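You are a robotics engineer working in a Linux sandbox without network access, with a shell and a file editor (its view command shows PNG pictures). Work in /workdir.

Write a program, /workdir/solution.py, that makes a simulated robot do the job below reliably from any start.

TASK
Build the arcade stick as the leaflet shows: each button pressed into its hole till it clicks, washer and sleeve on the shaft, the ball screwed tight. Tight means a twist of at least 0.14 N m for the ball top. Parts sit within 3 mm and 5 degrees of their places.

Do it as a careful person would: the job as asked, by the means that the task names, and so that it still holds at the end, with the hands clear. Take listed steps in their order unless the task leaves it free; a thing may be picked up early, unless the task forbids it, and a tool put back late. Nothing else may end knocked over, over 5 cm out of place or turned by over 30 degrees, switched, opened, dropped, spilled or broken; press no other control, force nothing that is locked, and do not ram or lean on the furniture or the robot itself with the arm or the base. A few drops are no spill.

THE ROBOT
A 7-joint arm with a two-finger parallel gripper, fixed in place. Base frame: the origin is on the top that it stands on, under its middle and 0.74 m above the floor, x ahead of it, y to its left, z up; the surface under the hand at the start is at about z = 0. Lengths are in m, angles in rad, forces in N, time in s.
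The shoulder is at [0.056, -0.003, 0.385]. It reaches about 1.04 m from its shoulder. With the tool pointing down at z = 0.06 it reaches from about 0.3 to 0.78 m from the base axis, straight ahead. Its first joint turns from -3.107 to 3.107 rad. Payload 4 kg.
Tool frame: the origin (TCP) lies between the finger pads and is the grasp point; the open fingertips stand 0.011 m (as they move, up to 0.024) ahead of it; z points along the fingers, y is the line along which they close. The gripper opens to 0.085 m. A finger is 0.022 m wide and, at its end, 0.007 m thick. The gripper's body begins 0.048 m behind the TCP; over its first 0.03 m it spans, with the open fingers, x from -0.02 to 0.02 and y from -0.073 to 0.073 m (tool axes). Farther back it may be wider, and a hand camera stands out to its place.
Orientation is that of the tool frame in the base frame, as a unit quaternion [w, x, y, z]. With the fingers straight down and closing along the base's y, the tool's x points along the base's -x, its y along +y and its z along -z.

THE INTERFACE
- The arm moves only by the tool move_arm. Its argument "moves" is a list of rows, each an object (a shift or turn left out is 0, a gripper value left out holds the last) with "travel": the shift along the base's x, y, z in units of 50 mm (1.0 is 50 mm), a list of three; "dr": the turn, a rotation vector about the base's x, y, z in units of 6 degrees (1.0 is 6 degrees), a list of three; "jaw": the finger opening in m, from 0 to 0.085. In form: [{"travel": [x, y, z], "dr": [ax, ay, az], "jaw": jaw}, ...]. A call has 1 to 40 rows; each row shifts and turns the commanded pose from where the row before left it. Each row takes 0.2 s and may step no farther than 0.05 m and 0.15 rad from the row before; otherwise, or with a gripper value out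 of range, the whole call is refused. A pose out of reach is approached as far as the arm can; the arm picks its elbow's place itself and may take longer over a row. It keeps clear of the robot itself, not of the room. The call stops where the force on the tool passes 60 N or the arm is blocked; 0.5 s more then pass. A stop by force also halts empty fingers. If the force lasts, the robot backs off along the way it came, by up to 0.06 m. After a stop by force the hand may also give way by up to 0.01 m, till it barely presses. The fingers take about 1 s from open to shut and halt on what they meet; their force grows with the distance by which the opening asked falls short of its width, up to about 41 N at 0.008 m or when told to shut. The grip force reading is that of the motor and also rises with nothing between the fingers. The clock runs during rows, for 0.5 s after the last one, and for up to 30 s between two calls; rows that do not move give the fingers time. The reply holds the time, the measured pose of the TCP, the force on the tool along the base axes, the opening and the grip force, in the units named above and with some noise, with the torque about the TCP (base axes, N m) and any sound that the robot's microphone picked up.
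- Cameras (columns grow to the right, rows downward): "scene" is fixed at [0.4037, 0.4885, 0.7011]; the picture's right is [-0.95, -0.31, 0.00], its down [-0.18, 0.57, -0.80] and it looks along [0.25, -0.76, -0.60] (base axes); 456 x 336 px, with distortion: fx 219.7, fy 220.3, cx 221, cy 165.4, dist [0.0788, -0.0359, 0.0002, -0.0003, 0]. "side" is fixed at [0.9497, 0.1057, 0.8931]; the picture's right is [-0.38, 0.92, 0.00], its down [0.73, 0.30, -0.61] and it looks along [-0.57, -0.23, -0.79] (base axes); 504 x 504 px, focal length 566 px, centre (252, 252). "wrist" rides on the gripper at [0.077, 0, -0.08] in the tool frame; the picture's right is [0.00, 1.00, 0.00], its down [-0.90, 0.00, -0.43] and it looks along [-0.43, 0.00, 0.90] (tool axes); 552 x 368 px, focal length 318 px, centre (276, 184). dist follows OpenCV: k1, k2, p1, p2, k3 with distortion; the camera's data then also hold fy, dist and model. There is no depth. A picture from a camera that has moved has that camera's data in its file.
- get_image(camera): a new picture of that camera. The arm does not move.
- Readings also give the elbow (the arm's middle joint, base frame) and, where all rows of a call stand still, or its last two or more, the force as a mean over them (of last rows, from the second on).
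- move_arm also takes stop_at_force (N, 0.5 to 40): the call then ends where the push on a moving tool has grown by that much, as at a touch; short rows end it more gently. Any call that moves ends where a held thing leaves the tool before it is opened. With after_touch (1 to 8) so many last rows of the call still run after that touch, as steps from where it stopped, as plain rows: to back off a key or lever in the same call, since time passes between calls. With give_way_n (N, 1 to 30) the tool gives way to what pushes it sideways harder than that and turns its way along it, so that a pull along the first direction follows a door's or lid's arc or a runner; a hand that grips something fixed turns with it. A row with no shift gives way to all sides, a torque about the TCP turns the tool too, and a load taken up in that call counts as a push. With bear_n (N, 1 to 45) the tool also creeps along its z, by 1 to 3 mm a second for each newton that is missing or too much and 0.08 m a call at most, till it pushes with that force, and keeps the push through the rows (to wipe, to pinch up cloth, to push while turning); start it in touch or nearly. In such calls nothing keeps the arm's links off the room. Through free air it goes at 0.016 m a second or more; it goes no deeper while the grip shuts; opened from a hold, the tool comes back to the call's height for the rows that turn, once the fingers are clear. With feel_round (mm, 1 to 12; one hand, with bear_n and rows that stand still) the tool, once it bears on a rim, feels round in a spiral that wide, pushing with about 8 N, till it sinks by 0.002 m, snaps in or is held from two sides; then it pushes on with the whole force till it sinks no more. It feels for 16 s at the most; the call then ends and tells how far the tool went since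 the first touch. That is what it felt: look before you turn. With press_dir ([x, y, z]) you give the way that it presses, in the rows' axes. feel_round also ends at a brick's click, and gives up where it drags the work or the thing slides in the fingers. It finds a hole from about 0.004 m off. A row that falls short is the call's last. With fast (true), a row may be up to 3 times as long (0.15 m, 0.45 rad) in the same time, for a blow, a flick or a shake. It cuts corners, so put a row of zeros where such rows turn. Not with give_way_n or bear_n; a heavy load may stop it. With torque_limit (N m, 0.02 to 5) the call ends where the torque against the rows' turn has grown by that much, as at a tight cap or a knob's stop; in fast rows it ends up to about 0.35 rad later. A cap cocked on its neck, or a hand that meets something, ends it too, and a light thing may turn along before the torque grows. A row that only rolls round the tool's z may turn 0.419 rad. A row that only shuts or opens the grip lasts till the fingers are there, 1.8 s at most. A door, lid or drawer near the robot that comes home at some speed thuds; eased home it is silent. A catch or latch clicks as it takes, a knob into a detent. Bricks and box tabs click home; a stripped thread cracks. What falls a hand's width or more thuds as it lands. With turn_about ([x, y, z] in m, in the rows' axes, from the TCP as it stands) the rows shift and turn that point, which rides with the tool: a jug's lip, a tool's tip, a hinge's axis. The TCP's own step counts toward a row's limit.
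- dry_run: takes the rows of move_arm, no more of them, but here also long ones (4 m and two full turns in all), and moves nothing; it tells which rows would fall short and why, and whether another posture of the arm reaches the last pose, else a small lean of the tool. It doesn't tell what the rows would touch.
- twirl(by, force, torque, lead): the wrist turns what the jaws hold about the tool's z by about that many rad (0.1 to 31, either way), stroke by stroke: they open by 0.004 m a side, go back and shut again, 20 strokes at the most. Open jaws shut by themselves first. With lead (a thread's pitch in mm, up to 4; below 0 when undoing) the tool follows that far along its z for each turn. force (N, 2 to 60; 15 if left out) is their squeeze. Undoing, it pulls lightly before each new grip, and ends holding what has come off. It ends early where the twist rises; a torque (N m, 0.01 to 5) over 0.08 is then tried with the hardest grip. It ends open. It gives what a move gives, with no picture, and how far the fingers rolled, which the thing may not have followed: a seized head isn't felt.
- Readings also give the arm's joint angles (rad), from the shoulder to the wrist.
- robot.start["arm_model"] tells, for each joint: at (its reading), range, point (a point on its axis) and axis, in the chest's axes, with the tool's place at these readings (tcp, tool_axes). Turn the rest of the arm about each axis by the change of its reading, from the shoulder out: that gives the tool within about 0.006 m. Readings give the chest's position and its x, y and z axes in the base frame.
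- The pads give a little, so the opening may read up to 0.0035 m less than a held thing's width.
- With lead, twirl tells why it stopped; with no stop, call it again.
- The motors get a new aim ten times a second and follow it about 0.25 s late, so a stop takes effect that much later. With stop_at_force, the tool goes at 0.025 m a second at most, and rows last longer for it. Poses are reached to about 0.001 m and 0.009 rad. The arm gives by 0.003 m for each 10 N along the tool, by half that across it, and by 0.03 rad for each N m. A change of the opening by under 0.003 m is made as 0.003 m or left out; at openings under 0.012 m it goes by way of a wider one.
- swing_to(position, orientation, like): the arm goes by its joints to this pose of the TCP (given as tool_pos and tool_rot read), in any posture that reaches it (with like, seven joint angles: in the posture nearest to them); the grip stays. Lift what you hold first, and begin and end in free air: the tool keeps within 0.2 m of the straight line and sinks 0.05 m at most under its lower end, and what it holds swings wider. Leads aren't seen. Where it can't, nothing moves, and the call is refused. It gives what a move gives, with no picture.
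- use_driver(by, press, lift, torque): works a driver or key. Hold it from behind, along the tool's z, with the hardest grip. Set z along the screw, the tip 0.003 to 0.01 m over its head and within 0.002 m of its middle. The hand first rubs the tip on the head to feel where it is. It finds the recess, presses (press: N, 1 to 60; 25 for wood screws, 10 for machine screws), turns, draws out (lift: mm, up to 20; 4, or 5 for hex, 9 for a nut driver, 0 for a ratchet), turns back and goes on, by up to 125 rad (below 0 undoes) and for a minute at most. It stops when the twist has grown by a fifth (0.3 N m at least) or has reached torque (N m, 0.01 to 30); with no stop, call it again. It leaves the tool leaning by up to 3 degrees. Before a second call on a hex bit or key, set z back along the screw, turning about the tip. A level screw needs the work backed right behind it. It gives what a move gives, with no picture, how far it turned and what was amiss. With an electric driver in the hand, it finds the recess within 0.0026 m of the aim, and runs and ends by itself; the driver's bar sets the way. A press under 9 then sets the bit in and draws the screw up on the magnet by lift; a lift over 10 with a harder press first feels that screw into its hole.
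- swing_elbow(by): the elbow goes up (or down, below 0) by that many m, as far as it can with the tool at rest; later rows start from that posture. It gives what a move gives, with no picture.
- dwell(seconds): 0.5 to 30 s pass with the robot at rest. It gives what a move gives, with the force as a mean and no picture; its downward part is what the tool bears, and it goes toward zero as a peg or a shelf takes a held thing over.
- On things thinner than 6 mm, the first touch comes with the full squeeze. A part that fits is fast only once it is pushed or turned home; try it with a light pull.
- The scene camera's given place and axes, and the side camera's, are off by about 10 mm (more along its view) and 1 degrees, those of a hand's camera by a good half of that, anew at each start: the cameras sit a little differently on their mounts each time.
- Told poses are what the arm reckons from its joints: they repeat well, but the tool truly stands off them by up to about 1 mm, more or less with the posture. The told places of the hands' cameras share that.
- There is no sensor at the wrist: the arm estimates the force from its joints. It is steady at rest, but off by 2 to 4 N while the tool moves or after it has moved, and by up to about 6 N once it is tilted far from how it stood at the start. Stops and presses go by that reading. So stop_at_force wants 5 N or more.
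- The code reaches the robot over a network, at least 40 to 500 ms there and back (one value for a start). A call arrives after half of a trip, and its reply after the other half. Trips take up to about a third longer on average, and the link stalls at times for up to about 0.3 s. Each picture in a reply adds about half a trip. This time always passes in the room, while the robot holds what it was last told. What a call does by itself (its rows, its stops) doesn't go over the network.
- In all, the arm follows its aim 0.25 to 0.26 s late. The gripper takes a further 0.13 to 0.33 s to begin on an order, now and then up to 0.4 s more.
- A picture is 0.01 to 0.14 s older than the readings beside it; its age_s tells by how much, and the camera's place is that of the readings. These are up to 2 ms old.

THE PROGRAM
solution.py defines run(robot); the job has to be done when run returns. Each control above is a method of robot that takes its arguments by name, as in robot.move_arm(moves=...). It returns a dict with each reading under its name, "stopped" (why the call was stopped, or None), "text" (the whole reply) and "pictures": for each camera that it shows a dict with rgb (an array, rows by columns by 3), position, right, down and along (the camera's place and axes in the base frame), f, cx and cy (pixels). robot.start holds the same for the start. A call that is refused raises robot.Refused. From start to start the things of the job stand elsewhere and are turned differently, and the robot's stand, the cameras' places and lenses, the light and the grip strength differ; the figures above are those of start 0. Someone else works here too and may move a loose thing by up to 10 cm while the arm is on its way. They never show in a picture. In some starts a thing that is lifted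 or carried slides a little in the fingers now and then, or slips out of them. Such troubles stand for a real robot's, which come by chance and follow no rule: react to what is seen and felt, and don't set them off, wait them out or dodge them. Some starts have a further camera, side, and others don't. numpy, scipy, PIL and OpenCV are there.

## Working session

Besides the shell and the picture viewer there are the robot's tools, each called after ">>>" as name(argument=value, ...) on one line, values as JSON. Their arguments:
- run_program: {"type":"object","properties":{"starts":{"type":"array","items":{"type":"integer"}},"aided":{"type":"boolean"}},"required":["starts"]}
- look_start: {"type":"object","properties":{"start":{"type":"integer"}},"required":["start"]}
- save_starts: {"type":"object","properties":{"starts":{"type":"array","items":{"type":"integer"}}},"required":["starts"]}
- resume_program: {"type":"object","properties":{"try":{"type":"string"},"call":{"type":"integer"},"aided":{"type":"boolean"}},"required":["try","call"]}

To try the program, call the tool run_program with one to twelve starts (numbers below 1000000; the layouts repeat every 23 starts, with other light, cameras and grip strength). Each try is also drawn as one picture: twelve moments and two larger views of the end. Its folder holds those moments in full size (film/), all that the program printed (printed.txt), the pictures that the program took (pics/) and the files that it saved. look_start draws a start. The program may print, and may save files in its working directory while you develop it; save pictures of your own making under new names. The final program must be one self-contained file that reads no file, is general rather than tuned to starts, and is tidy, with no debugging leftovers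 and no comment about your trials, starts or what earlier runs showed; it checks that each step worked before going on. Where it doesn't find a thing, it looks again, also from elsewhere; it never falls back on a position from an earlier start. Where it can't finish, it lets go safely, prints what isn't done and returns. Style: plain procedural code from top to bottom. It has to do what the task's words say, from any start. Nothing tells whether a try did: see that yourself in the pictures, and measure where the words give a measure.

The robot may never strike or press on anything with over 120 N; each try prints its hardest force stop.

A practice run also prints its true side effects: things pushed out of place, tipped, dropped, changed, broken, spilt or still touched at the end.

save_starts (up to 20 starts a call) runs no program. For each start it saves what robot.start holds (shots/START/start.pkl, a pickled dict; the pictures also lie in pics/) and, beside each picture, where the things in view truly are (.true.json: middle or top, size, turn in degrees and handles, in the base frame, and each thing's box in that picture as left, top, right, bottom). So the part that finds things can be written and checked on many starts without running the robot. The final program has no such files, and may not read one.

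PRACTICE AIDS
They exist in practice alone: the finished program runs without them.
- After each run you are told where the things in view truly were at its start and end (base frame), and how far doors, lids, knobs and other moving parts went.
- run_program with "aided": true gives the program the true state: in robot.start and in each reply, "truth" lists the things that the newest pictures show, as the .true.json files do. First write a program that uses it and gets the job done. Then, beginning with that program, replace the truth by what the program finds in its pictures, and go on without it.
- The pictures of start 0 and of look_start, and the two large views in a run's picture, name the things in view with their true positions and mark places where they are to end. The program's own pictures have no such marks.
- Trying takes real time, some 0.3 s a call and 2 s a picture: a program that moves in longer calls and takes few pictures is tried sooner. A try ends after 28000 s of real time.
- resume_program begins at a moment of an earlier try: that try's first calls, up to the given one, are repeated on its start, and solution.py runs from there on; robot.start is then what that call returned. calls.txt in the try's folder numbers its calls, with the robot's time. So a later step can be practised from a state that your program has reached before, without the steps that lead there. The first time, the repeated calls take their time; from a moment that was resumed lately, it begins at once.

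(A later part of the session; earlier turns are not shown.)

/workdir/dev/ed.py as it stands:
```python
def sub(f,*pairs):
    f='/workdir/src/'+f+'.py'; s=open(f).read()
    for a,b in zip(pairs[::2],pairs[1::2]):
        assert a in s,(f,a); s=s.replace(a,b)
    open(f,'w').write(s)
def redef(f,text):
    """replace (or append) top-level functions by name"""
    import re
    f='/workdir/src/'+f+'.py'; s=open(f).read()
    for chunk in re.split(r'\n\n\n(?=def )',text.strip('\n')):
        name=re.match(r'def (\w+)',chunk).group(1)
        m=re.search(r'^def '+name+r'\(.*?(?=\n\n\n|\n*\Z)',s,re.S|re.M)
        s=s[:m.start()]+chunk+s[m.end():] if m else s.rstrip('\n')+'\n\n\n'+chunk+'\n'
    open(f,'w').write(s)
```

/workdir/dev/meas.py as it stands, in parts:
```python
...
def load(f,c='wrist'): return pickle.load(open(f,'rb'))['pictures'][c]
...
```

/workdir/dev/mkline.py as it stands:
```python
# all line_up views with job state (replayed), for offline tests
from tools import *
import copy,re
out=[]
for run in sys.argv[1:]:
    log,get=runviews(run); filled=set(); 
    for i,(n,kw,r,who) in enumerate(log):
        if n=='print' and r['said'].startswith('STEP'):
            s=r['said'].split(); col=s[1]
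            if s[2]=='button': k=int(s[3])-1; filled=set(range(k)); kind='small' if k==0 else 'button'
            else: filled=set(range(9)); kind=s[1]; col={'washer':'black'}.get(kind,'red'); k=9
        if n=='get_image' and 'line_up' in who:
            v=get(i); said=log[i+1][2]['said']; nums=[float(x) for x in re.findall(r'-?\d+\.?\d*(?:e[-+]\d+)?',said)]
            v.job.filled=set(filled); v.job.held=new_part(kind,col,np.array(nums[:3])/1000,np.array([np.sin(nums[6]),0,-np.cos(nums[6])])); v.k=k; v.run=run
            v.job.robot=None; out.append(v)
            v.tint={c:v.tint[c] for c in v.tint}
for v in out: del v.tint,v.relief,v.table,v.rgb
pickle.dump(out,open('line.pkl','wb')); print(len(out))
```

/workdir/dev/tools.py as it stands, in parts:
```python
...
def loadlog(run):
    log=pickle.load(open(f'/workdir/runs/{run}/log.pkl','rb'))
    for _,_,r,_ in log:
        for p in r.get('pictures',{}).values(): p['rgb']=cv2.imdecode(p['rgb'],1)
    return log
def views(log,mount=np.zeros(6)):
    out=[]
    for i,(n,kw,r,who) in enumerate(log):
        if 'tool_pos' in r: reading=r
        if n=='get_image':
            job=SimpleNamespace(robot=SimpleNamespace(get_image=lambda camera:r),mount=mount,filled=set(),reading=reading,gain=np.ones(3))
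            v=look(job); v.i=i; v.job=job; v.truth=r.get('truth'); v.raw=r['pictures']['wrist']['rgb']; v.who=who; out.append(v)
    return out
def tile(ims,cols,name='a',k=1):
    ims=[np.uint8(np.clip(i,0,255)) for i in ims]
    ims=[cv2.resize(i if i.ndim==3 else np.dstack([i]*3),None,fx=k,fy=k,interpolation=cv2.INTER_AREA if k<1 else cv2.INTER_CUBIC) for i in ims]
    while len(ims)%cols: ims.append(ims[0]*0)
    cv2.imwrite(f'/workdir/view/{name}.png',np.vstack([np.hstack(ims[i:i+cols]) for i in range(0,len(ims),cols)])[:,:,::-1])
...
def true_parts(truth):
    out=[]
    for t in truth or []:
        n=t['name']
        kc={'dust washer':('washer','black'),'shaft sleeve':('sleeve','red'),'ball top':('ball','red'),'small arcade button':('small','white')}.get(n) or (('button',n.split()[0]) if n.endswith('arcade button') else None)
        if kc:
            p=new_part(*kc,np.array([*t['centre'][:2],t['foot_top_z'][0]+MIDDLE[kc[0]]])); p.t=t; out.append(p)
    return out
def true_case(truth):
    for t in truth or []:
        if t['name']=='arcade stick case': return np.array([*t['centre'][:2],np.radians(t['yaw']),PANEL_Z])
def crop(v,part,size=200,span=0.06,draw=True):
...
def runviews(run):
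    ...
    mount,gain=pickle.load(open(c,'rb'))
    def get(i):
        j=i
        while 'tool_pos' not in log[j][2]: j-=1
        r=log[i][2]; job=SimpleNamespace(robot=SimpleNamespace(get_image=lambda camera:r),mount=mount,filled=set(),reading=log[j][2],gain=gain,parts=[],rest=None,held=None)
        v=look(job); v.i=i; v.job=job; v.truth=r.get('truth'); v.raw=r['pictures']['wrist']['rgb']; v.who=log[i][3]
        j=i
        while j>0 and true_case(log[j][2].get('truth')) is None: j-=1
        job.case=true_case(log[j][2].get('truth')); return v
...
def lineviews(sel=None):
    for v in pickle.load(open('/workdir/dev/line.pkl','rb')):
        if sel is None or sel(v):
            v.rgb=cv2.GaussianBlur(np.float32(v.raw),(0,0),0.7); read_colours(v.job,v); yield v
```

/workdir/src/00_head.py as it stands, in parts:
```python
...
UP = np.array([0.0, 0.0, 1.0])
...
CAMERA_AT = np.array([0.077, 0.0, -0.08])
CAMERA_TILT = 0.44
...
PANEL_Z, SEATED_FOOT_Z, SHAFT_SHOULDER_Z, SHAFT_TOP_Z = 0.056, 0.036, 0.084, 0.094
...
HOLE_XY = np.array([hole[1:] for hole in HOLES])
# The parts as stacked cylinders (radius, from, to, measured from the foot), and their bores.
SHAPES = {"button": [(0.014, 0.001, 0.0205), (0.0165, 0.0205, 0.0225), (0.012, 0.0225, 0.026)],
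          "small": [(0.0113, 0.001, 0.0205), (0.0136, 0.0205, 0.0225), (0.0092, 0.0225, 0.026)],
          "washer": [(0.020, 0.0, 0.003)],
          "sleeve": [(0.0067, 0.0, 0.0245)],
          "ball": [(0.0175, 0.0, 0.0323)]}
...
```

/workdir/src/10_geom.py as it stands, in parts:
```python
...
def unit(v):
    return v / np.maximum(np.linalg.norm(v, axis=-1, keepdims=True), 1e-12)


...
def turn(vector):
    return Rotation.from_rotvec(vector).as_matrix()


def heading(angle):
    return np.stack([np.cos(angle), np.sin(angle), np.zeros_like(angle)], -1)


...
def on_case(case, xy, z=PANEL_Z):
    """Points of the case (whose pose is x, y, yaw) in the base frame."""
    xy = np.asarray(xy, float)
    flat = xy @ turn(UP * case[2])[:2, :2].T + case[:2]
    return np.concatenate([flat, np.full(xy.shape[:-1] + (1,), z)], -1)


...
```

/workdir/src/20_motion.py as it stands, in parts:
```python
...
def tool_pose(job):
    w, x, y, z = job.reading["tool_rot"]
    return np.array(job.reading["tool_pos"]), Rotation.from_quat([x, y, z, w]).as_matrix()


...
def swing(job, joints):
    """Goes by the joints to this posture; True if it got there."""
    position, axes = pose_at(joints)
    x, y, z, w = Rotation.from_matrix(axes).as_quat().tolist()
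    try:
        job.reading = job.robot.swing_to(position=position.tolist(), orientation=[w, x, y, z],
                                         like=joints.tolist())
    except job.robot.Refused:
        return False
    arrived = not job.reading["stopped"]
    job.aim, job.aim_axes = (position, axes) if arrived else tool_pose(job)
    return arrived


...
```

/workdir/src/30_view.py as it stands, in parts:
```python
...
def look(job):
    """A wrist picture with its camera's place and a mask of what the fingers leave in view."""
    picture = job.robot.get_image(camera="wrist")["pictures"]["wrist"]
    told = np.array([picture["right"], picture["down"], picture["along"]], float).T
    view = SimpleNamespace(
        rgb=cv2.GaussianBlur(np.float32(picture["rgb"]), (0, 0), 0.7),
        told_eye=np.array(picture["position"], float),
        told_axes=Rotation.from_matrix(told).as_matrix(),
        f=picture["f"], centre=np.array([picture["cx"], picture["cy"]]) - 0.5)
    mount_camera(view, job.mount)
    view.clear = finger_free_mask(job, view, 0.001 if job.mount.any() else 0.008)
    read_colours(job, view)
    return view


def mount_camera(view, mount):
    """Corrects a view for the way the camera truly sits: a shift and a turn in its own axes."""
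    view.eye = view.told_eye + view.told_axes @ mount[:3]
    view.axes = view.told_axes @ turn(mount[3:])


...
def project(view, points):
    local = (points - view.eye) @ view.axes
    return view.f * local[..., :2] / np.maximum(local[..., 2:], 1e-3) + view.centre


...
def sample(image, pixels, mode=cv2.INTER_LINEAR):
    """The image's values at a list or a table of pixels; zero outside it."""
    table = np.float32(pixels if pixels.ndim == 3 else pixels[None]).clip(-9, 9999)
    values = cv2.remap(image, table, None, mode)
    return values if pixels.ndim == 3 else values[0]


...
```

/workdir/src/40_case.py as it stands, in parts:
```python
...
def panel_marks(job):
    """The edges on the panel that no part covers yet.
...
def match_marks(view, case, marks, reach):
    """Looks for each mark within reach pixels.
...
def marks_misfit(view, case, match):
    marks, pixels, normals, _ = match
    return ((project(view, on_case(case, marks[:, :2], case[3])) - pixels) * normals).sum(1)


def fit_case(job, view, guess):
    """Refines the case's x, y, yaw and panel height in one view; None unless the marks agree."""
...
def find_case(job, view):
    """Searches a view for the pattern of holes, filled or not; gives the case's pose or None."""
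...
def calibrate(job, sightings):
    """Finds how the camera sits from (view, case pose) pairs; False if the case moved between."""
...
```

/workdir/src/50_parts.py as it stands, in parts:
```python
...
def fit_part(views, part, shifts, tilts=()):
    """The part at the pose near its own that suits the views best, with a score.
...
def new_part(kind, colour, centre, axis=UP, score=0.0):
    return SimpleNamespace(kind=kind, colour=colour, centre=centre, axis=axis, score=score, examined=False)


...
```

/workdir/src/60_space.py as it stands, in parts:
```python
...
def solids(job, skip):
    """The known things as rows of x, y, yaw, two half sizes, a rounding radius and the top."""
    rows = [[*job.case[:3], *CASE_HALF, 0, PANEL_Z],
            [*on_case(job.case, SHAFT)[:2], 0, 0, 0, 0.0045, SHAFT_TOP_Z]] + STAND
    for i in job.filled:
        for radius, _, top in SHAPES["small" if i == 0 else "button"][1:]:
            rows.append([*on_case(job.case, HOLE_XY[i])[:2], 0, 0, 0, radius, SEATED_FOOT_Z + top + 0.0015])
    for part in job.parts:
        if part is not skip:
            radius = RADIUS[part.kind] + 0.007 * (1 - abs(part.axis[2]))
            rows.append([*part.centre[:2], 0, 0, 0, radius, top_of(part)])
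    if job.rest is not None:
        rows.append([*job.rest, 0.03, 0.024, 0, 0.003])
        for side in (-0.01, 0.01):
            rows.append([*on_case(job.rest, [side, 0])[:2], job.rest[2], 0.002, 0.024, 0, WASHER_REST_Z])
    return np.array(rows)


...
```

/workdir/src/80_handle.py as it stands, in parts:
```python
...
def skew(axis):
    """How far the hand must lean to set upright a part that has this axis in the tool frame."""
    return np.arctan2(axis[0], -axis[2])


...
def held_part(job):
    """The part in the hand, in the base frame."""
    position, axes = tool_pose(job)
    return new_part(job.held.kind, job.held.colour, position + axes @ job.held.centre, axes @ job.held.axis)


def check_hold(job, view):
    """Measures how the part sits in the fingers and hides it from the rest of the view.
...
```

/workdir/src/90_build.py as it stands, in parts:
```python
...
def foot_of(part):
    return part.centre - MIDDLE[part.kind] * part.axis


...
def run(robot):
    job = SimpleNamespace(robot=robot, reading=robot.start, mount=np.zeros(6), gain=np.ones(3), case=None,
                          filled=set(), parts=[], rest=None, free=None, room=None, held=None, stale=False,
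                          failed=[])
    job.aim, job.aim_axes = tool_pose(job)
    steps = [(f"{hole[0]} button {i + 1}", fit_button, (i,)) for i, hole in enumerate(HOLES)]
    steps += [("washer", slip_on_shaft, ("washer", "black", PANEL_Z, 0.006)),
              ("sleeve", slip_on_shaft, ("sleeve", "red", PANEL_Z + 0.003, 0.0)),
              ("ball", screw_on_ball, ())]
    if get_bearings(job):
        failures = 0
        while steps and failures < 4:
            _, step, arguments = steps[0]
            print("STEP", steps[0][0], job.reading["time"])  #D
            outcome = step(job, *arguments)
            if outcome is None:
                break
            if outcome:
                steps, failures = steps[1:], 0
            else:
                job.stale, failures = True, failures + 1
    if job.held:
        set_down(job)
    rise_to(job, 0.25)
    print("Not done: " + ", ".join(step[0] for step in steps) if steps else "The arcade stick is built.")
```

View /workdir/view/a.png

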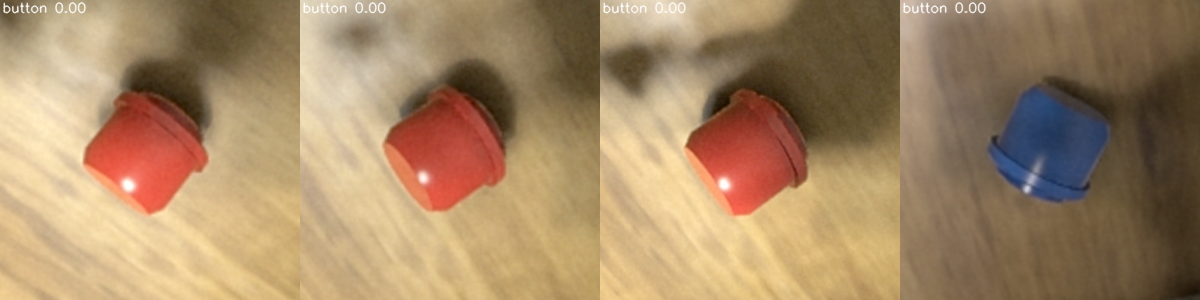

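```bash
cd /workdir/dev; cat > t.py <<'EOF'
from tools import *
ims=[]
for run,idx,col,tilt in (('015_start9',(528,),'red',118),('015_start17',(284,358),'blue',83)):
  log,get=runviews(run)
  for i in idx:
    v=get(i); p=[p for p in true_parts(v.truth) if p.colour==col and p.kind=='button' and p.centre[2]<.04][0]
    best=None
    for yaw in np.arange(8)*np.pi/4:
        ax=heading(yaw)*np.sin(np.radians(tilt))+UP*np.cos(np.radians(tilt))
        f=fit_part([v],new_part('button',col,np.array(p.t['centre'])+ax*.0057,ax),.003*np.eye(3)[:2],[.3*np.cross(UP,ax)])
        if best is None or f.score>best.score: best=f
    w=unit(v.eye-best.centre); s=unit(np.cross(best.axis,w)); print(best.score,best.centre,np.degrees(np.arccos(w@best.axis)))
    k=10; a,b=np.meshgrid(np.arange(-20*k,20*k)/k/1000,np.arange(36*k,-6*k,-1)/k/1000)
    im=sample(np.float32(v.raw),project(v,best.centre+a[...,None]*s+(b[...,None]-.02)*best.axis),cv2.INTER_CUBIC); im=np.uint8(255*(im.clip(0,255)/255)**.7)
    for x in range(0,400,50):
        for y in range(10,420,50): cv2.circle(im,(x,y),1,(255,255,255),-1)
    for r,lo,hi in SHAPES['button']: cv2.rectangle(im,(int(200-r*1e4),int(360-lo*1e4)),(int(200+r*1e4),int(360-hi*1e4)),(0,255,0))
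    ims.append(im)
tile(ims,3)
EOF
python t.py
```

```text
0.69312227 [ 0.328  -0.3367  0.0163] 104.5838965216185
0.8272317 [ 0.1785 -0.2411  0.0167] 103.93594727356252
0.8052491 [ 0.1792 -0.241   0.0167] 109.1889014277193
```

View /workdir/view/a.png

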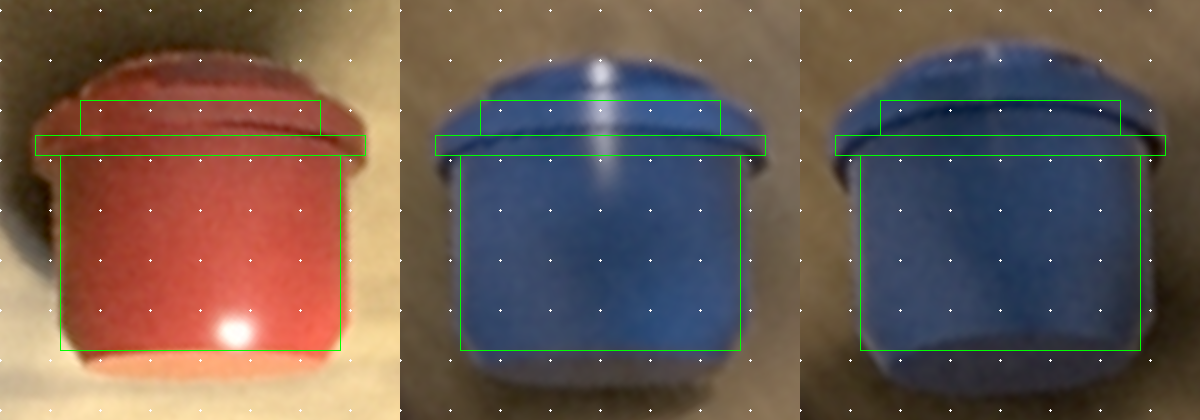

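```bash
cd /workdir/dev; python mkline.py 014_start4 014_start5 014_start7 014_start14 013_start0 013_start2 013_start12 013_start6 013_start3 015_start9 015_start10 015_start11 015_start13 015_start16 015_start17; cat > holdtest.py <<'EOF'
import tools
from tools import *
tools.print=lambda *a:None
V=[]; seen=set()
for v in lineviews(lambda v:v.k<9):
    near=tool_pose(v.job)[0][2]<.115
    key=(v.run,v.k,near)
    if key in seen: continue
    seen.add(key); v.near=near; v.tint={v.job.held.colour:v.tint[v.job.held.colour]}
    pos,R=tool_pose(v.job); v.job.held.axis=UP@R; v.prior=v.job.held.centre.copy(); v.clear0=v.clear.copy()
    check_hold(v.job,v); c=fit_case(v.job,v,v.job.case); v.clear=v.clear0; v.job.held.centre=v.prior; v.job.held.axis=UP@R
    P=true_parts(v.truth)
    if c is None or not P: continue
    p=min(P,key=lambda p:np.linalg.norm(p.t['centre']-pos))
    v.true=p.centre-on_case(v.job.case,HOLE_XY[v.k])+on_case(c,HOLE_XY[v.k],c[3]); v.dz=c[3]-PANEL_Z; v.lean=skew(UP@R); v.Q=turn(UP*np.arctan2(R[1,0],R[0,0])); del v.rgb,v.table; V.append(v)
def test(name,fit=None):
    rows=[]
    for v in V:
        pos,R=tool_pose(v.job); e=held_part(v.job)
        f=fit(v,e,R) if fit else fit_part([v],e,R.T[:2]*[[.0015],[.001]])
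        rows.append([*((foot_of(f)+UP*.02-v.true)@v.Q*1000),f.score,v.lean,v.near,v.k==0,v.dz*1000,*((e.centre-v.true)@v.Q*1000)])
    A=np.array(rows)
    for lab,s in (('big far',(A[:,5]==0)&(A[:,6]==0)),('big near',(A[:,5]==1)&(A[:,6]==0)),('  lean<0',(A[:,5]==1)&(A[:,6]==0)&(A[:,4]<-.15)),('small far',(A[:,5]==0)&(A[:,6]==1)),('small near',(A[:,5]==1)&(A[:,6]==1))):
        print(name,lab,s.sum(),'mean',A[s,:3].mean(0).round(2),'sd',A[s,:3].std(0).round(2),'score %.2f'%A[s,3].mean())
    return A
if __name__=='__main__':
    test('old')
    SHAPES['button']=[(.012,0,.004),(.0147,.004,.02),(.0165,.02,.022),(.0123,.022,.0265)]
    SHAPES['small']=[(.009,0,.004),(.0117,.004,.02),(.0135,.02,.022),(.0095,.022,.0265)]
    A=test('new'); s=A[:,5]==0; print('prior',A[s,8:].mean(0),A[s,8:].std(0)); print(np.corrcoef(A[:,[0,2,4,7]].T).round(2))
    test('newz',lambda v,e,R:fit_part([v],e,R.T*[[.0015],[.001],[.001]]))
EOF
time python holdtest.py
```

```text
old big far 72 mean [-0.5  -0.15  1.  ] sd [0.85 0.52 0.89] score 0.76
old big near 72 mean [-1.45 -0.16 -0.35] sd [1.79 0.52 2.14] score 0.77
old   lean<0 13 mean [-2.77 -0.04 -0.8 ] sd [1.93 0.47 1.66] score 0.77
old small far 9 mean [-1.53 -0.4   0.13] sd [0.67 0.45 0.6 ] score 0.69
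old small near 9 mean [-1.67 -0.31 -0.06] sd [0.69 0.46 0.74] score 0.71
new big far 72 mean [-0.39 -0.11  0.95] sd [0.71 0.54 0.87] score 0.79
new big near 72 mean [-1.67 -0.11 -0.4 ] sd [1.75 0.61 2.12] score 0.76
new   lean<0 13 mean [-2.1   0.11 -1.01] sd [2.14 0.48 1.58] score 0.71
new small far 9 mean [-1.12 -0.35 -0.01] sd [1.1  0.6  0.57] score 0.59
new small near 9 mean [-0.46 -0.46 -0.27] sd [0.81 0.45 0.7 ] score 0.64
prior [0.1353 0.0801 0.8202] [1.0884 1.1358 0.9017]
[[ 1.    0.77  0.11 -0.28]
 [ 0.77  1.    0.17 -0.53]
 [ 0.11  0.17  1.   -0.11]
 [-0.28 -0.53 -0.11  1.  ]]
newz big far 72 mean [-0.77 -0.19  0.45] sd [0.91 0.49 1.11] score 0.81
newz big near 72 mean [-1.83 -0.2  -0.65] sd [1.76 0.59 2.14] score 0.79
newz   lean<0 13 mean [-1.32  0.02 -0.56] sd [2.32 0.49 1.9 ] score 0.76
newz small far 9 mean [-0.86 -0.26  0.28] sd [1.   0.74 0.88] score 0.61
newz small near 9 mean [-0.89 -0.21 -0.25] sd [1.13 0.92 0.78] score 0.65bash:  3684 Killed                     python mkline.py 014_start4 014_start5 014_start7 014_start14 013_start0 013_start2 013_start12 013_start6 013_start3 015_start9 015_start10 015_start11 015_start13 015_start16 015_start17

real	0m31.422s
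user	0m31.062s
sys	0m0.651s
```

```bash
cd /workdir/dev; sed -i 's/^            v.tint={c:v.tint\[c\] for c in v.tint}/            del v.tint,v.relief,v.table,v.rgb/; /^for v in out: del/d' mkline.py; python mkline.py 014_start4 014_start5 014_start7 014_start14 013_start0 013_start2 013_start12 013_start6 013_start3 015_start9 015_start10 015_start11 015_start13 015_start16 015_start17; cat > t.py <<'EOF'
from holdtest import *
SHAPES['button']=[(.012,0,.004),(.0147,.004,.02),(.0165,.02,.022),(.0123,.022,.0265)]
SHAPES['small']=[(.009,0,.004),(.0117,.004,.02),(.0135,.02,.022),(.0095,.022,.0265)]
A=test('new')
for v,a in zip(V,A):
    if v.run in('015_start13','014_start4'): print(v.run,v.i,v.k,int(v.near),a[[0,1,2,3,4,7]].round(1),(v.prior*1000).round(1))
EOF
python t.py; free -g | head -2
```

```text
379
new big far 114 mean [-0.5  -0.09  0.89] sd [0.72 0.6  0.87] score 0.80
new big near 115 mean [-1.43 -0.09 -0.28] sd [1.54 0.66 1.74] score 0.76
new   lean<0 21 mean [-1.66 -0.11 -0.61] sd [1.81 0.58 1.37] score 0.71
new small far 15 mean [-1.41 -0.07  0.04] sd [1.49 0.87 0.71] score 0.60
new small near 15 mean [-0.84 -0.27 -0.35] sd [1.39 0.81 0.66] score 0.63
014_start4 49 0 0 [-1.  -0.2  0.6  0.5 -0.2 -0.2] [ 1.5  0.  19.3]
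014_start4 53 0 1 [ 0.9 -0.3  1.5  0.7 -0.2 -0.2] [ 0.5  0.4 19.3]
014_start4 84 1 0 [-0.1  0.7  0.3  0.7 -0.3 -0.3] [ 1.6 -0.  17.5]
014_start4 88 1 1 [-1.1  0.1 -0.8  0.7 -0.3  0.5] [ 1.  -0.8 17.5]
014_start4 156 2 0 [-0.6  0.1  0.9  0.8  0.2 -0.8] [-0.8 -0.  16.8]
014_start4 160 2 1 [-0.6  0.1  0.1  0.8  0.2 -0.1] [-0.8 -0.7 16.8]
014_start4 217 3 0 [-1.6 -0.7 -0.1  0.9 -0.  -0.5] [-0. -0. 18.]
014_start4 221 3 1 [-1.6 -1.   0.3  0.8 -0.  -0.1] [-2.1  0.1 18. ]
014_start4 260 4 0 [-1.1 -0.   0.7  0.8 -0.2 -0.8] [ 0.5 -0.  18.3]
014_start4 264 4 1 [-1.2  0.1  0.2  0.7 -0.2  0. ] [-1.3  0.2 18.3]
014_start4 294 5 0 [-1.2 -0.2  0.5  0.5 -0.1 -0.4] [ 0.4 -0.  18.4]
014_start4 298 5 1 [-0.1 -0.1 -0.1  0.6 -0.1  0.3] [ 0.4 -0.  18.4]
014_start4 327 6 0 [-0.5 -0.2  0.2  0.7 -0.2 -0.6] [ 1.1 -0.  17.5]
014_start4 331 6 1 [-0.2  0.7 -1.3  0.7 -0.2  0.4] [ 0.7 -0.9 17.5]
014_start4 362 7 0 [-1.2  0.9  1.2  0.8  0.  -0.9] [-0.2  0.  17.9]
014_start4 366 7 1 [-1.8  0.9  0.4  0.8  0.  -0.2] [-0.6 -0.5 17.9]
014_start4 395 8 0 [-1.3  0.7  1.4  0.8 -0.  -0.8] [ 0.1  0.  17.9]
014_start4 399 8 1 [-0.1  0.4  0.4  0.7  0.  -0.7] [ 0.4  1.  17.9]
015_start13 45 0 0 [-1.6 -1.  -0.7  0.5 -0.3  0.7] [ 1.1 -0.  18.2]
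015_start13 49 0 1 [-4.  -0.9  0.5  0.5 -0.3  0.5] [-0.6 -0.6 18.2]
015_start13 109 1 0 [-0.7 -0.2 -0.6  0.9  0.   0.2] [-0.4 -0.  18.2]
015_start13 113 1 1 [-2.7 -1.  -1.3  0.8  0.   1.3] [-1.4  0.  18.2]
015_start13 148 2 0 [-1.3  0.   0.4  0.8 -0.  -0.6] [-0.   0.  17.9]
015_start13 152 2 1 [-1.8  0.8 -0.5  0.8  0.  -0.1] [-0.1 -0.5 17.9]
015_start13 183 3 0 [-0.4 -1.3  1.3  0.9  0.  -1.2] [ 0.3  0.  17.7]
015_start13 187 3 1 [-2.5 -1.1  0.4  0.9  0.  -0.5] [ 1.  -0.7 17.7]
015_start13 220 4 0 [-0.4 -1.7  1.1  0.8 -0.4 -0.8] [ 2.   0.  17.6]
015_start13 224 4 1 [-0.6 -0.6  0.3  0.7 -0.4 -0.1] [ 0.2 -1.3 17.6]
015_start13 281 5 0 [-0.4 -0.7 -0.3  0.8 -0.1  0.6] [ 0.4  0.  17.4]
015_start13 285 5 1 [-0.1 -0.5 -0.2  0.7 -0.1  0.8] [-1.6 -0.7 17.4]
015_start13 314 6 0 [-2.  -0.   1.1  0.9  0.  -1.3] [ 0.5 -0.  17.7]
015_start13 318 6 1 [-3.  -0.6 -0.1  0.8  0.  -0.5] [-0.1 -0.8 17.7]
015_start13 351 7 0 [ 0.  -0.4  1.2  0.7 -0.2 -1.4] [ 0.3 -0.  18.2]
015_start13 355 7 1 [-0.3 -0.8  0.5  0.8 -0.2 -0.6] [-1.2 -0.9 18.2]
015_start13 391 8 0 [ 0.4 -0.6  1.9  0.8 -0.  -1.5] [-0.4 -0.  16.8]
015_start13 395 8 1 [ 0.7 -0.6  1.   0.7 -0.  -0.9] [-0.6 -0.5 16.8]
               total        used        free      shared  buff/cache   available
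Mem:               3           0           2           0           0           3
```

```bash
cd /workdir/dev; cat > t.py <<'EOF'
from tools import *
D={}
for v in pickle.load(open('line.pkl','rb')):
    pos,R=tool_pose(v.job); D.setdefault((v.run,pos[2]<.115),[]).append([*((v.told_eye-pos)@R*1000),*(Rotation.from_matrix(R.T@v.told_axes).as_rotvec()*1000)])
for k in sorted(D)[10:]: print(k,np.mean(D[k],0).round(1),np.std(D[k],0).round(2))
log=loadlog('015_start13'); print(log[187][2].keys(), log[187][2]['text']); print(log[0][2]['pictures']['wrist']['position'],log[0][2]['tool_pos'])
for i in range(182,194):
    r=log[i][2]; P=[p for p in true_parts(r.get('truth')) if p.centre[2]>.06]; print(i,log[i][0],r.get('tool_pos'),r.get('said',''),[p.t['centre'] for p in P])
EOF
python t.py
```

```text
('014_start14', np.False_) [  76.4   -0.4  -80.2 -348.5 -348.  1543.1] [0.56 0.47 0.29 1.36 1.12 0.96]
('014_start14', np.True_) [  76.2   -0.2  -80.5 -348.4 -347.6 1543.3] [0.36 0.61 0.14 0.9  1.21 0.99]
('014_start4', np.False_) [  76.2    0.5  -80.1 -349.3 -349.9 1541.2] [0.39 0.56 0.36 1.15 1.08 0.88]
('014_start4', np.True_) [  76.2    0.5  -80.2 -349.7 -349.8 1541.3] [0.42 0.61 0.35 1.04 0.77 0.69]
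('014_start5', np.False_) [  76.    -0.2  -80.3 -349.3 -350.1 1543.7] [0.66 0.48 0.27 1.06 1.37 0.78]
('014_start5', np.True_) [  76.1   -0.5  -80.3 -349.6 -349.6 1543.4] [0.63 0.76 0.21 0.81 0.96 0.61]
('014_start7', np.False_) [  77.2    0.8  -80.  -348.5 -348.4 1542.1] [0.6  0.34 0.31 1.08 0.69 0.68]
('014_start7', np.True_) [  77.2    0.8  -80.1 -348.3 -348.2 1542. ] [0.64 0.34 0.21 0.83 0.96 0.76]
('015_start10', np.False_) [  77.3    0.8  -80.3 -349.5 -349.2 1542. ] [0.45 0.44 0.29 0.7  1.22 0.66]
('015_start10', np.True_) [  77.3    0.7  -80.3 -349.  -349.4 1542. ] [0.67 0.6  0.27 0.51 1.07 0.55]
('015_start11', np.False_) [  75.8   -0.4  -80.2 -348.3 -350.1 1541.7] [0.43 0.52 0.3  1.1  0.9  0.72]
('015_start11', np.True_) [  76.    -0.6  -80.2 -347.7 -349.8 1541.5] [0.41 0.68 0.34 0.92 1.03 0.76]
('015_start13', np.False_) [  77.    -1.   -80.2 -348.3 -349.9 1544. ] [0.49 0.28 0.29 1.07 0.98 0.9 ]
('015_start13', np.True_) [  77.    -0.7  -80.4 -347.9 -349.9 1544.1] [0.52 0.4  0.27 1.45 0.95 1.05]
('015_start16', np.False_) [  75.9    1.   -80.3 -348.5 -348.7 1543.9] [0.35 0.58 0.26 0.91 0.8  0.55]
('015_start16', np.True_) [  75.9    0.9  -80.4 -348.2 -349.1 1543.9] [0.39 0.68 0.2  0.54 0.97 0.71]
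('015_start17', np.False_) [  78.6    0.1  -80.  -348.8 -348.1 1541.3] [0.17 0.6  0.34 0.91 0.42 0.62]
('015_start17', np.True_) [  78.5    0.1  -79.9 -348.3 -348.3 1541.7] [0.21 0.41 0.17 0.58 0.36 0.36]
('015_start9', np.False_) [  77.6   -0.6  -80.3 -348.5 -348.6 1541.2] [0.51 0.97 0.36 0.73 0.5  0.75]
('015_start9', np.True_) [  77.7   -0.6  -80.7 -349.2 -348.8 1541. ] [0.6  1.01 0.24 0.85 0.52 0.6 ]
dict_keys(['stopped', 'text', 'taken', 'truth', 'pictures']) taken
[ 0.4502 -0.134   0.3714] [0.5267, -0.1346, 0.2915]
182 swing_to [0.4749, -0.2675, 0.1578]  [[0.476, -0.268, 0.134]]
183 get_image None  [[0.476, -0.267, 0.134]]
184 print None hold [ 0.3  0.  17.7] ([1.0, -0.7, 17.7], 0.0, 0.92) ([-0.7, -0.6, 19.4], -0.02, 0.99) []
185 print None case [ 0.5397 -0.246   3.1003  0.0548] shift [ -1.3  -0.5 -54.1] []
186 move_arm [0.4738, -0.2674, 0.1036]  [[0.475, -0.268, 0.08]]
187 get_image None  [[0.475, -0.267, 0.08]]
188 print None hold [ 1.  -0.7 17.7] ([-0.0, -0.7, 17.7], 0.0, 0.9) ([0.7, -0.8, 16.9], -0.02, 0.91) []
189 print None case [ 0.5401 -0.2459  3.1014  0.0555] shift [ 1.3 -0.7 -6.9] []
190 move_arm [0.4751, -0.2683, 0.0963]  [[0.476, -0.268, 0.073]]
191 move_arm [0.4742, -0.2684, 0.0824]  [[0.475, -0.268, 0.059]]
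192 print None pushed to 0.0447 of 0.044 [-2.0, -0.1, 0.0] []
193 move_arm [0.4752, -0.2683, 0.0823]  []
```

```bash
cd /workdir/dev; cat > t.py <<'EOF'
from tools import *
np.set_printoptions(precision=1)
log=pickle.load(open('/workdir/runs/015_start9/log.pkl','rb')); n=0
for i,(name,kw,r,who) in enumerate(log):
    if 'tool_pos' in r: rd=r; prev=(name,who.split('<')[1:2])
    if 'wrist' in r.get('pictures',{}) and (i<100 or 150<i<165):
        pos,R=tool_pose(SimpleNamespace(reading=rd)); p=r['pictures']['wrist']
        print(i,prev,(p['position']-pos)@R*1000,'yaw %.1f'%np.arctan2(R[1,0],R[0,0]),np.array(p['position'])*1000)
print(p.keys())
EOF
python t.py
```

```text
0 ('start', []) [ 75.3   0.3 -80.3] yaw 3.1 [ 119.4 -442.5  387. ]
3 ('swing_to', ['']) [ 77.8  -1.3 -80.1] yaw -1.3 [ 197.6 -446.7  509.3]
6 ('move_arm', ['travel']) [ 75.7  -0.8 -79.9] yaw -2.4 [ 463.1 -317.9  299.9]
8 ('swing_to', ['get_bearings']) [ 78.6  -1.  -80.2] yaw -0.5 [ 588.1 -306.1  300.6]
10 ('swing_to', ['get_bearings']) [ 77.4   1.8 -80.9] yaw 1.4 [ 536.2 -191.9  300.3]
13 ('swing_to', ['']) [ 78.5  -1.5 -80.2] yaw -0.5 [ 763.  -408.5  500. ]
15 ('swing_to', ['']) [ 78.5  -0.5 -79.8] yaw -0.2 [ 782.2 -165.8  500.6]
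17 ('swing_to', ['']) [ 78.4   0.2 -79.3] yaw -0.0 [604.4  -0.4 500.1]
19 ('swing_to', ['']) [ 79.   -0.  -79.6] yaw -0.1 [470.  -48.7 500.9]
21 ('swing_to', ['']) [ 77.8  -1.9 -80.2] yaw -0.9 [ 305.  -331.8  500. ]
23 ('swing_to', ['']) [ 77.7  -1.5 -80.5] yaw -1.1 [ 329.5 -471.9  499.9]
25 ('swing_to', ['']) [ 78.1  -0.9 -80.9] yaw -0.8 [ 561.7 -544.4  500.6]
31 ('move_arm', ['travel']) [ 77.6  -1.  -80.4] yaw -1.1 [ 364.9 -400.   203.5]
35 ('swing_to', ['']) [ 78.4  -0.5 -80.2] yaw -0.4 [ 399.7 -359.3  203.8]
38 ('move_arm', ['pick_up']) [ 78.1  -0.9 -80.4] yaw -0.4 [ 399.4 -359.6  158.5]
46 ('swing_to', ['']) [ 78.1  -0.6 -79.9] yaw -0.4 [ 651.9 -289.9  238.4]
50 ('move_arm', ['line_up']) [ 78.5  -0.9 -80.8] yaw -0.5 [ 649.3 -290.4  184.3]
69 ('swing_to', ['']) [ 78.5  -0.5 -80.6] yaw -0.0 [ 298.1 -200.5  195. ]
72 ('move_arm', ['pick_up']) [ 78.6  -0.6 -80.6] yaw -0.0 [ 298.7 -201.   150. ]
81 ('swing_to', ['']) [ 78.1  -0.9 -80.9] yaw -0.5 [ 598.2 -292.9  233.8]
85 ('move_arm', ['line_up']) [ 78.2  -0.9 -81. ] yaw -0.5 [ 598.4 -294.5  175.9]
157 ('swing_to', ['']) [ 78.4  -0.8 -79.4] yaw -0.5 [ 513.7 -266.7  500.3]
158 ('swing_to', ['']) [ 78.5  -0.8 -79.4] yaw -0.5 [ 513.8 -266.7  500.3]
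161 ('swing_to', ['']) [ 78.3  -1.  -80.1] yaw -0.5 [ 755.  -410.5  499.6]
163 ('swing_to', ['']) [ 78.3  -0.4 -79.9] yaw -0.2 [ 775.8 -167.6  500.8]
dict_keys(['position', 'right', 'down', 'along', 'f', 'cx', 'cy', 'age_s', 'rgb'])
```

```bash
cd /workdir/dev; cat > t.py <<'EOF'
from tools import *
np.set_printoptions(precision=1)
c,s=np.cos(CAMERA_TILT),np.sin(CAMERA_TILT); T=np.array([[0,1,0],[-c,0,-s],[-s,0,c]]).T
for run in ('014_start5','014_start14','015_start9','015_start11','015_start13','015_start17'):
    log=loadlog(run); n=[i for i,l in enumerate(log) if l[0]=='print'][0]
    E=[]
    for i,(name,kw,r,who) in enumerate(log):
        if 'tool_pos' in r: rd=r
        if 'wrist' in r.get('pictures',{}):
            pos,R=tool_pose(SimpleNamespace(reading=rd)); p=r['pictures']['wrist']; C=np.array([p['right'],p['down'],p['along']]).T
            E.append([*(p['position']-pos-R@CAMERA_AT),*Rotation.from_matrix(C@(R@T).T).as_rotvec(),*Rotation.from_matrix((R@T).T@C).as_rotvec()])
    print(run,'base offset',np.mean(E,0)*1000,np.std(E,0)*1000)
    for mode in 'AB':
        V=[v for v in views(log[:n]) if 'sweep' not in v.who][-10:]; job=V[0].job
        if mode=='B':
            for v in V:
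                pos,R=tool_pose(v.job); v.told_eye,v.told_axes=pos+R@CAMERA_AT,R@T; mount_camera(v,np.zeros(6))
        S=[(v,find_case(job,v)) for v in V]; S=[s for s in S if s[1] is not None]; assert calibrate(job,S)
        res=[np.median(np.abs(marks_misfit(v,job.case,match_marks(v,job.case,panel_marks(job),2)))) for v,_ in S]
        print('  ',mode,job.mount*1000,(job.case-true_case(V[0].truth))*1000,np.array(res)*10)
EOF
python t.py
```

```text
014_start5 base offset [-1.1  0.7  0.3  1.1  4.2 -1.2 -5.7 -0.6  1. ] [0.3 0.3 0.3 3.1 2.5 0.9 1.3 1.2 0.9]
   A [  1.6  -1.6  -1.3  -6.4 -16.    0.4] [-1.5  0.6  0.4  0. ] [2.9 2.9 2.7 3.7 2.7 3.7]Traceback (most recent call last):
  File "/workdir/dev/t.py", line 18, in <module>
    S=[(v,find_case(job,v)) for v in V]; S=[s for s in S if s[1] is not None]; assert calibrate(job,S)
                                                                                      ~~~~~~~~~^^^^^^^
AssertionError
```

```bash
cd /workdir/dev; sed -i 's/; assert calibrate(job,S)/; print(len(S),calibrate(job,S),end="")/; s/^c,s=np.cos(CAMERA_TILT),np.sin(CAMERA_TILT)/c,s=np.cos(.4454),np.sin(.4454)/; s/^        res=/        if not hasattr(job,"case"): print(np.array([s[1] for s in S])*1000); continue\n        res=/' t.py; python t.py
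```

```text
014_start5 base offset [-1.1  0.7  0.3  0.4  0.7 -1.2 -0.3 -0.6  1. ] [0.3 0.3 0.3 1.  1.1 0.9 1.3 1.2 0.9]
6 True   A [  1.6  -1.6  -1.3  -6.4 -16.    0.4] [-1.5  0.6  0.4  0. ] [2.9 2.9 2.7 3.7 2.7 3.7]
6 False[[  423.6  -252.3 -3135.3    55.4]
 [  422.8  -256.9 -3134.     54.2]
 [  427.2  -256.3 -3134.4    54.7]
 [  428.   -261.7 -3135.8    57.9]
 [  421.7  -256.  -3136.7    49.1]
 [  420.2  -256.4  3139.7    48.6]]
014_start14 base offset [-0.7  0.6  0.4 -0.9 -1.2 -0.1  1.1  0.3  0.3] [0.4 0.3 0.3 1.1 1.5 1.6 1.8 1.2 1.5]
7 True   A [-3.7  3.1 14.1 -1.3 -0.7  1.4] [-0.8  0.7  7.4  0. ] [3.1 3.5 3.  3.9 3.9 3.3 3.7]
7 True   B [-3.9  3.6 14.1  0.7 -0.   2.9] [-0.2  0.1  6.6  0. ] [4.1 3.4 3.6 3.3 4.  4.1 5.9]
015_start9 base offset [ 1.5  0.1  0.3 -0.1  0.1  1.3  0.2  0.3 -1.2] [0.3 0.3 0.4 1.  1.2 0.8 1.2 1.  0.8]
9 True   A [ 6.2  5.9 -2.7  6.8 -1.8  2.6] [ 1.7 -0.8 -7.5  0. ] [2.9 3.6 2.6 5.6 4.3 3.2 4.3 3.6 3.1]
9 True   B [ 6.8  5.8 -2.7  6.5 -2.5  2.4] [ 0.1 -0.9 -8.7  0. ] [2.8 3.3 2.8 5.5 5.1 6.8 3.3 4.5 3.1]
015_start11 base offset [-1.   0.8  0.2  0.9 -0.4  0.5  0.1 -0.7 -0.8] [0.2 0.2 0.3 0.9 1.  0.8 1.  0.9 0.9]
5 True   A [ 0.5 -3.3 11.1  2.4 -0.2  2.5] [-1.7 -0.3 -7.9  0. ] [3.  3.4 3.6 2.7 3.6]
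5 True   B [ 0.5 -3.2 11.   3.5  0.1  0.9] [-0.8 -1.3 -6.9  0. ] [3.3 3.5 3.4 2.3 3. ]
015_start13 base offset [ 0.5  0.9  0.3  0.5 -1.1 -1.7  0.9 -1.2  1.4] [0.3 0.3 0.3 0.9 1.1 0.9 1.2 1.  0.9]
6 True   A [ -2.   -2.2  -2.2 -10.2  -8.7  -5.1] [ 1.2  1.  -6.5  0. ] [3.1 2.5 2.8 4.9 1.9 2.9]
6 True   B [ -1.7  -1.8  -2.5  -8.9 -10.7  -3.8] [ 0.6 -0.1 -5.2  0. ] [4.3 3.  3.  2.3 3.3 2.4]
015_start17 base offset [ 1.5 -0.8  0.  -0.3 -1.1  1.   1.1 -0.2 -1. ] [0.4 0.4 0.3 1.3 1.1 0.9 1.2 1.2 0.9]
6 True   A [ 4.   7.8 -5.5 -3.3  1.7 -2.3] [ 1.8 -0.6  3.9  0. ] [3.3 2.8 3.1 4.1 3.9 5.7]
6 True   B [ 3.6  6.8 -5.3 -3.8  3.1 -4.8] [0.5 0.1 5.8 0. ] [3.3 3.5 3.1 3.8 4.6 6.3]
```

```bash
cd /workdir/dev; cat > t.py <<'EOF'
from tools import *
np.set_printoptions(precision=2)
for run in ('014_start5','015_start9','015_start17'):
    log=pickle.load(open(f'/workdir/runs/{run}/log.pkl','rb')); L=[l for l in log if l[0]!='print']; E=[];F=[]
    for a,b in zip(L,L[1:]):
        if a[0]=='swing_to' and b[0]=='get_image' and 'tool_pos' in a[2]:
            cmd,R=tool_pose(SimpleNamespace(reading=dict(tool_pos=a[1]['position'],tool_rot=a[1]['orientation'])))
            p=b[2]['pictures']['wrist']; pos,R1=tool_pose(SimpleNamespace(reading=a[2]))
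            E.append([*(pos-cmd),*(p['position']-R1@CAMERA_AT-cmd)])
        if 'set_jaw' in b[3] and b[1]['moves'][0]['jaw']>.08 and 'tool_pos' in a[2]: F.append(np.subtract(b[2]['tool_pos'],a[2]['tool_pos']))
    print(run,np.mean(E,0)*1000,np.std(E,0)*1000,np.std(F,0)*1000)
EOF
python t.py
```

```text
014_start5 [-0.04 -0.02  0.04 -0.97  0.61  0.26] [0.34 0.27 0.38 0.23 0.29 0.38] [0.12 0.16 0.22]
015_start9 [ 0.   -0.04 -0.08  1.56  0.07  0.3 ] [0.35 0.3  0.39 0.34 0.29 0.37] [0.22 0.18 0.37]
015_start17 [ 0.   -0.04 -0.05  1.63 -0.88 -0.01] [0.33 0.32 0.31 0.41 0.46 0.35] [0.12 0.15 0.21]
```

```bash
cd /workdir/dev; python - <<'EOF'
from ed import *
sub('30_view','''    told = np.array([picture["right"], picture["down"], picture["along"]], float).T
''','''    told = np.array([picture["right"], picture["down"], picture["along"]], float).T
    position, axes = tool_pose(job)
    job.offsets.append(picture["position"] - position - axes @ CAMERA_AT)  # from the tool's reckoning
''','told_eye=np.array(picture["position"], float),','told_eye=picture["position"] - np.median(job.offsets, 0),')
sub('90_build','failed=[])','failed=[], offsets=[])')
sub('00_head','''SHAPES = {"button": [(0.014, 0.001, 0.0205), (0.0165, 0.0205, 0.0225), (0.012, 0.0225, 0.026)],
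          "small": [(0.0113, 0.001, 0.0205), (0.0136, 0.0205, 0.0225), (0.0092, 0.0225, 0.026)],
''','''SHAPES = {"button": [(0.012, 0.0, 0.004), (0.0147, 0.004, 0.02), (0.0165, 0.02, 0.022),
                     (0.0123, 0.022, 0.0265)],
          "small": [(0.009, 0.0, 0.004), (0.0117, 0.004, 0.02), (0.0135, 0.02, 0.022),
                    (0.0095, 0.022, 0.0265)],
''')
sub('60_space','"button"][1:]','"button"][2:]')
s=open('tools.py').read()
s=s.replace("def views(log,","""def offs(log):
    E=[]
    for _,_,r,_ in log:
        if 'tool_pos' in r: rd=r
        if 'wrist' in r.get('pictures',{}):
            pos,R=tool_pose(SimpleNamespace(reading=rd)); E.append(r['pictures']['wrist']['position']-pos-R@CAMERA_AT)
    return E
def views(log,""").replace("reading=reading,gain=np.ones(3))\n            v=look","reading=reading,gain=np.ones(3),offsets=offs(log))\n            v=look").replace("parts=[],rest=None,held=None)","parts=[],rest=None,held=None,offsets=list(O),lost=set())").replace("    def get(i):","    O=offs(log)\n    def get(i):")
open('tools.py','w').write(s)
EOF
rm cal_*.pkl; python mkline.py 014_start4 014_start5 014_start7 014_start14 015_start9 015_start10 015_start11 015_start13 015_start16 015_start17
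cat > t.py <<'EOF'
from holdtest import *
A=test('new'); s=A[:,5]==1; print(np.corrcoef(A[s][:,[0,2,4,7]].T).round(2), A[s,7].mean(),A[~s,7].mean())
test('newz',lambda v,e,R:fit_part([v],e,R.T*[[.0015],[.001],[.001]]))
EOF
python t.py
```

```text
279
new big far 74 mean [-0.71 -0.07  0.71] sd [0.73 0.58 0.87] score 0.79
new big near 75 mean [-1.07 -0.08 -0.09] sd [0.96 0.66 0.81] score 0.75
new   lean<0 13 mean [-1.27 -0.16 -0.32] sd [0.66 0.75 0.6 ] score 0.69
new small far 10 mean [-1.86  0.22  0.03] sd [1.41 0.88 0.77] score 0.58
new small near 10 mean [-0.63 -0.08 -0.53] sd [1.17 0.79 0.83] score 0.64
[[ 1.    0.31  0.15 -0.32]
 [ 0.31  1.    0.17 -0.78]
 [ 0.15  0.17  1.   -0.11]
 [-0.32 -0.78 -0.11  1.  ]] 0.10691368420028194 -0.5503474196815757
newz big far 74 mean [-0.95 -0.14  0.4 ] sd [0.95 0.54 1.15] score 0.80
newz big near 75 mean [-1.75 -0.14 -0.82] sd [1.16 0.66 1.13] score 0.77
newz   lean<0 13 mean [-1.57 -0.16 -0.47] sd [0.94 0.67 0.98] score 0.70
newz small far 10 mean [-0.83  0.14  0.69] sd [1.47 0.99 0.81] score 0.60
newz small near 10 mean [-0.6  -0.1  -0.71] sd [0.5  0.84 0.79] score 0.64
```

```bash
cd /workdir/dev; cat > t.py <<'EOF'
from holdtest import *
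ims=[]
W=[v for v in V if v.near and v.k in (0,2,3)]
for v in W[::4][:8]:
    pos,R=tool_pose(v.job); f=fit_part([v],held_part(v.job),R.T[:2]*[[.0015],[.001]]); print(((f.centre-v.true)@v.Q*1000).round(1))
    ims.append(crop(v,f,300,.045))
tile(ims,4)
EOF
python t.py
```

```text
[ 0.7 -0.3  1.3]
[-0.3 -0.4  0.5]
[ 0.7 -1.2 -0.5]
[-0.3  1.6 -1.1]
[-0.5 -0.6 -0.1]
[-1.6  0.7 -0.4]
[-0.1 -0.8 -1.3]
[-2.   0.1  0.5]
```

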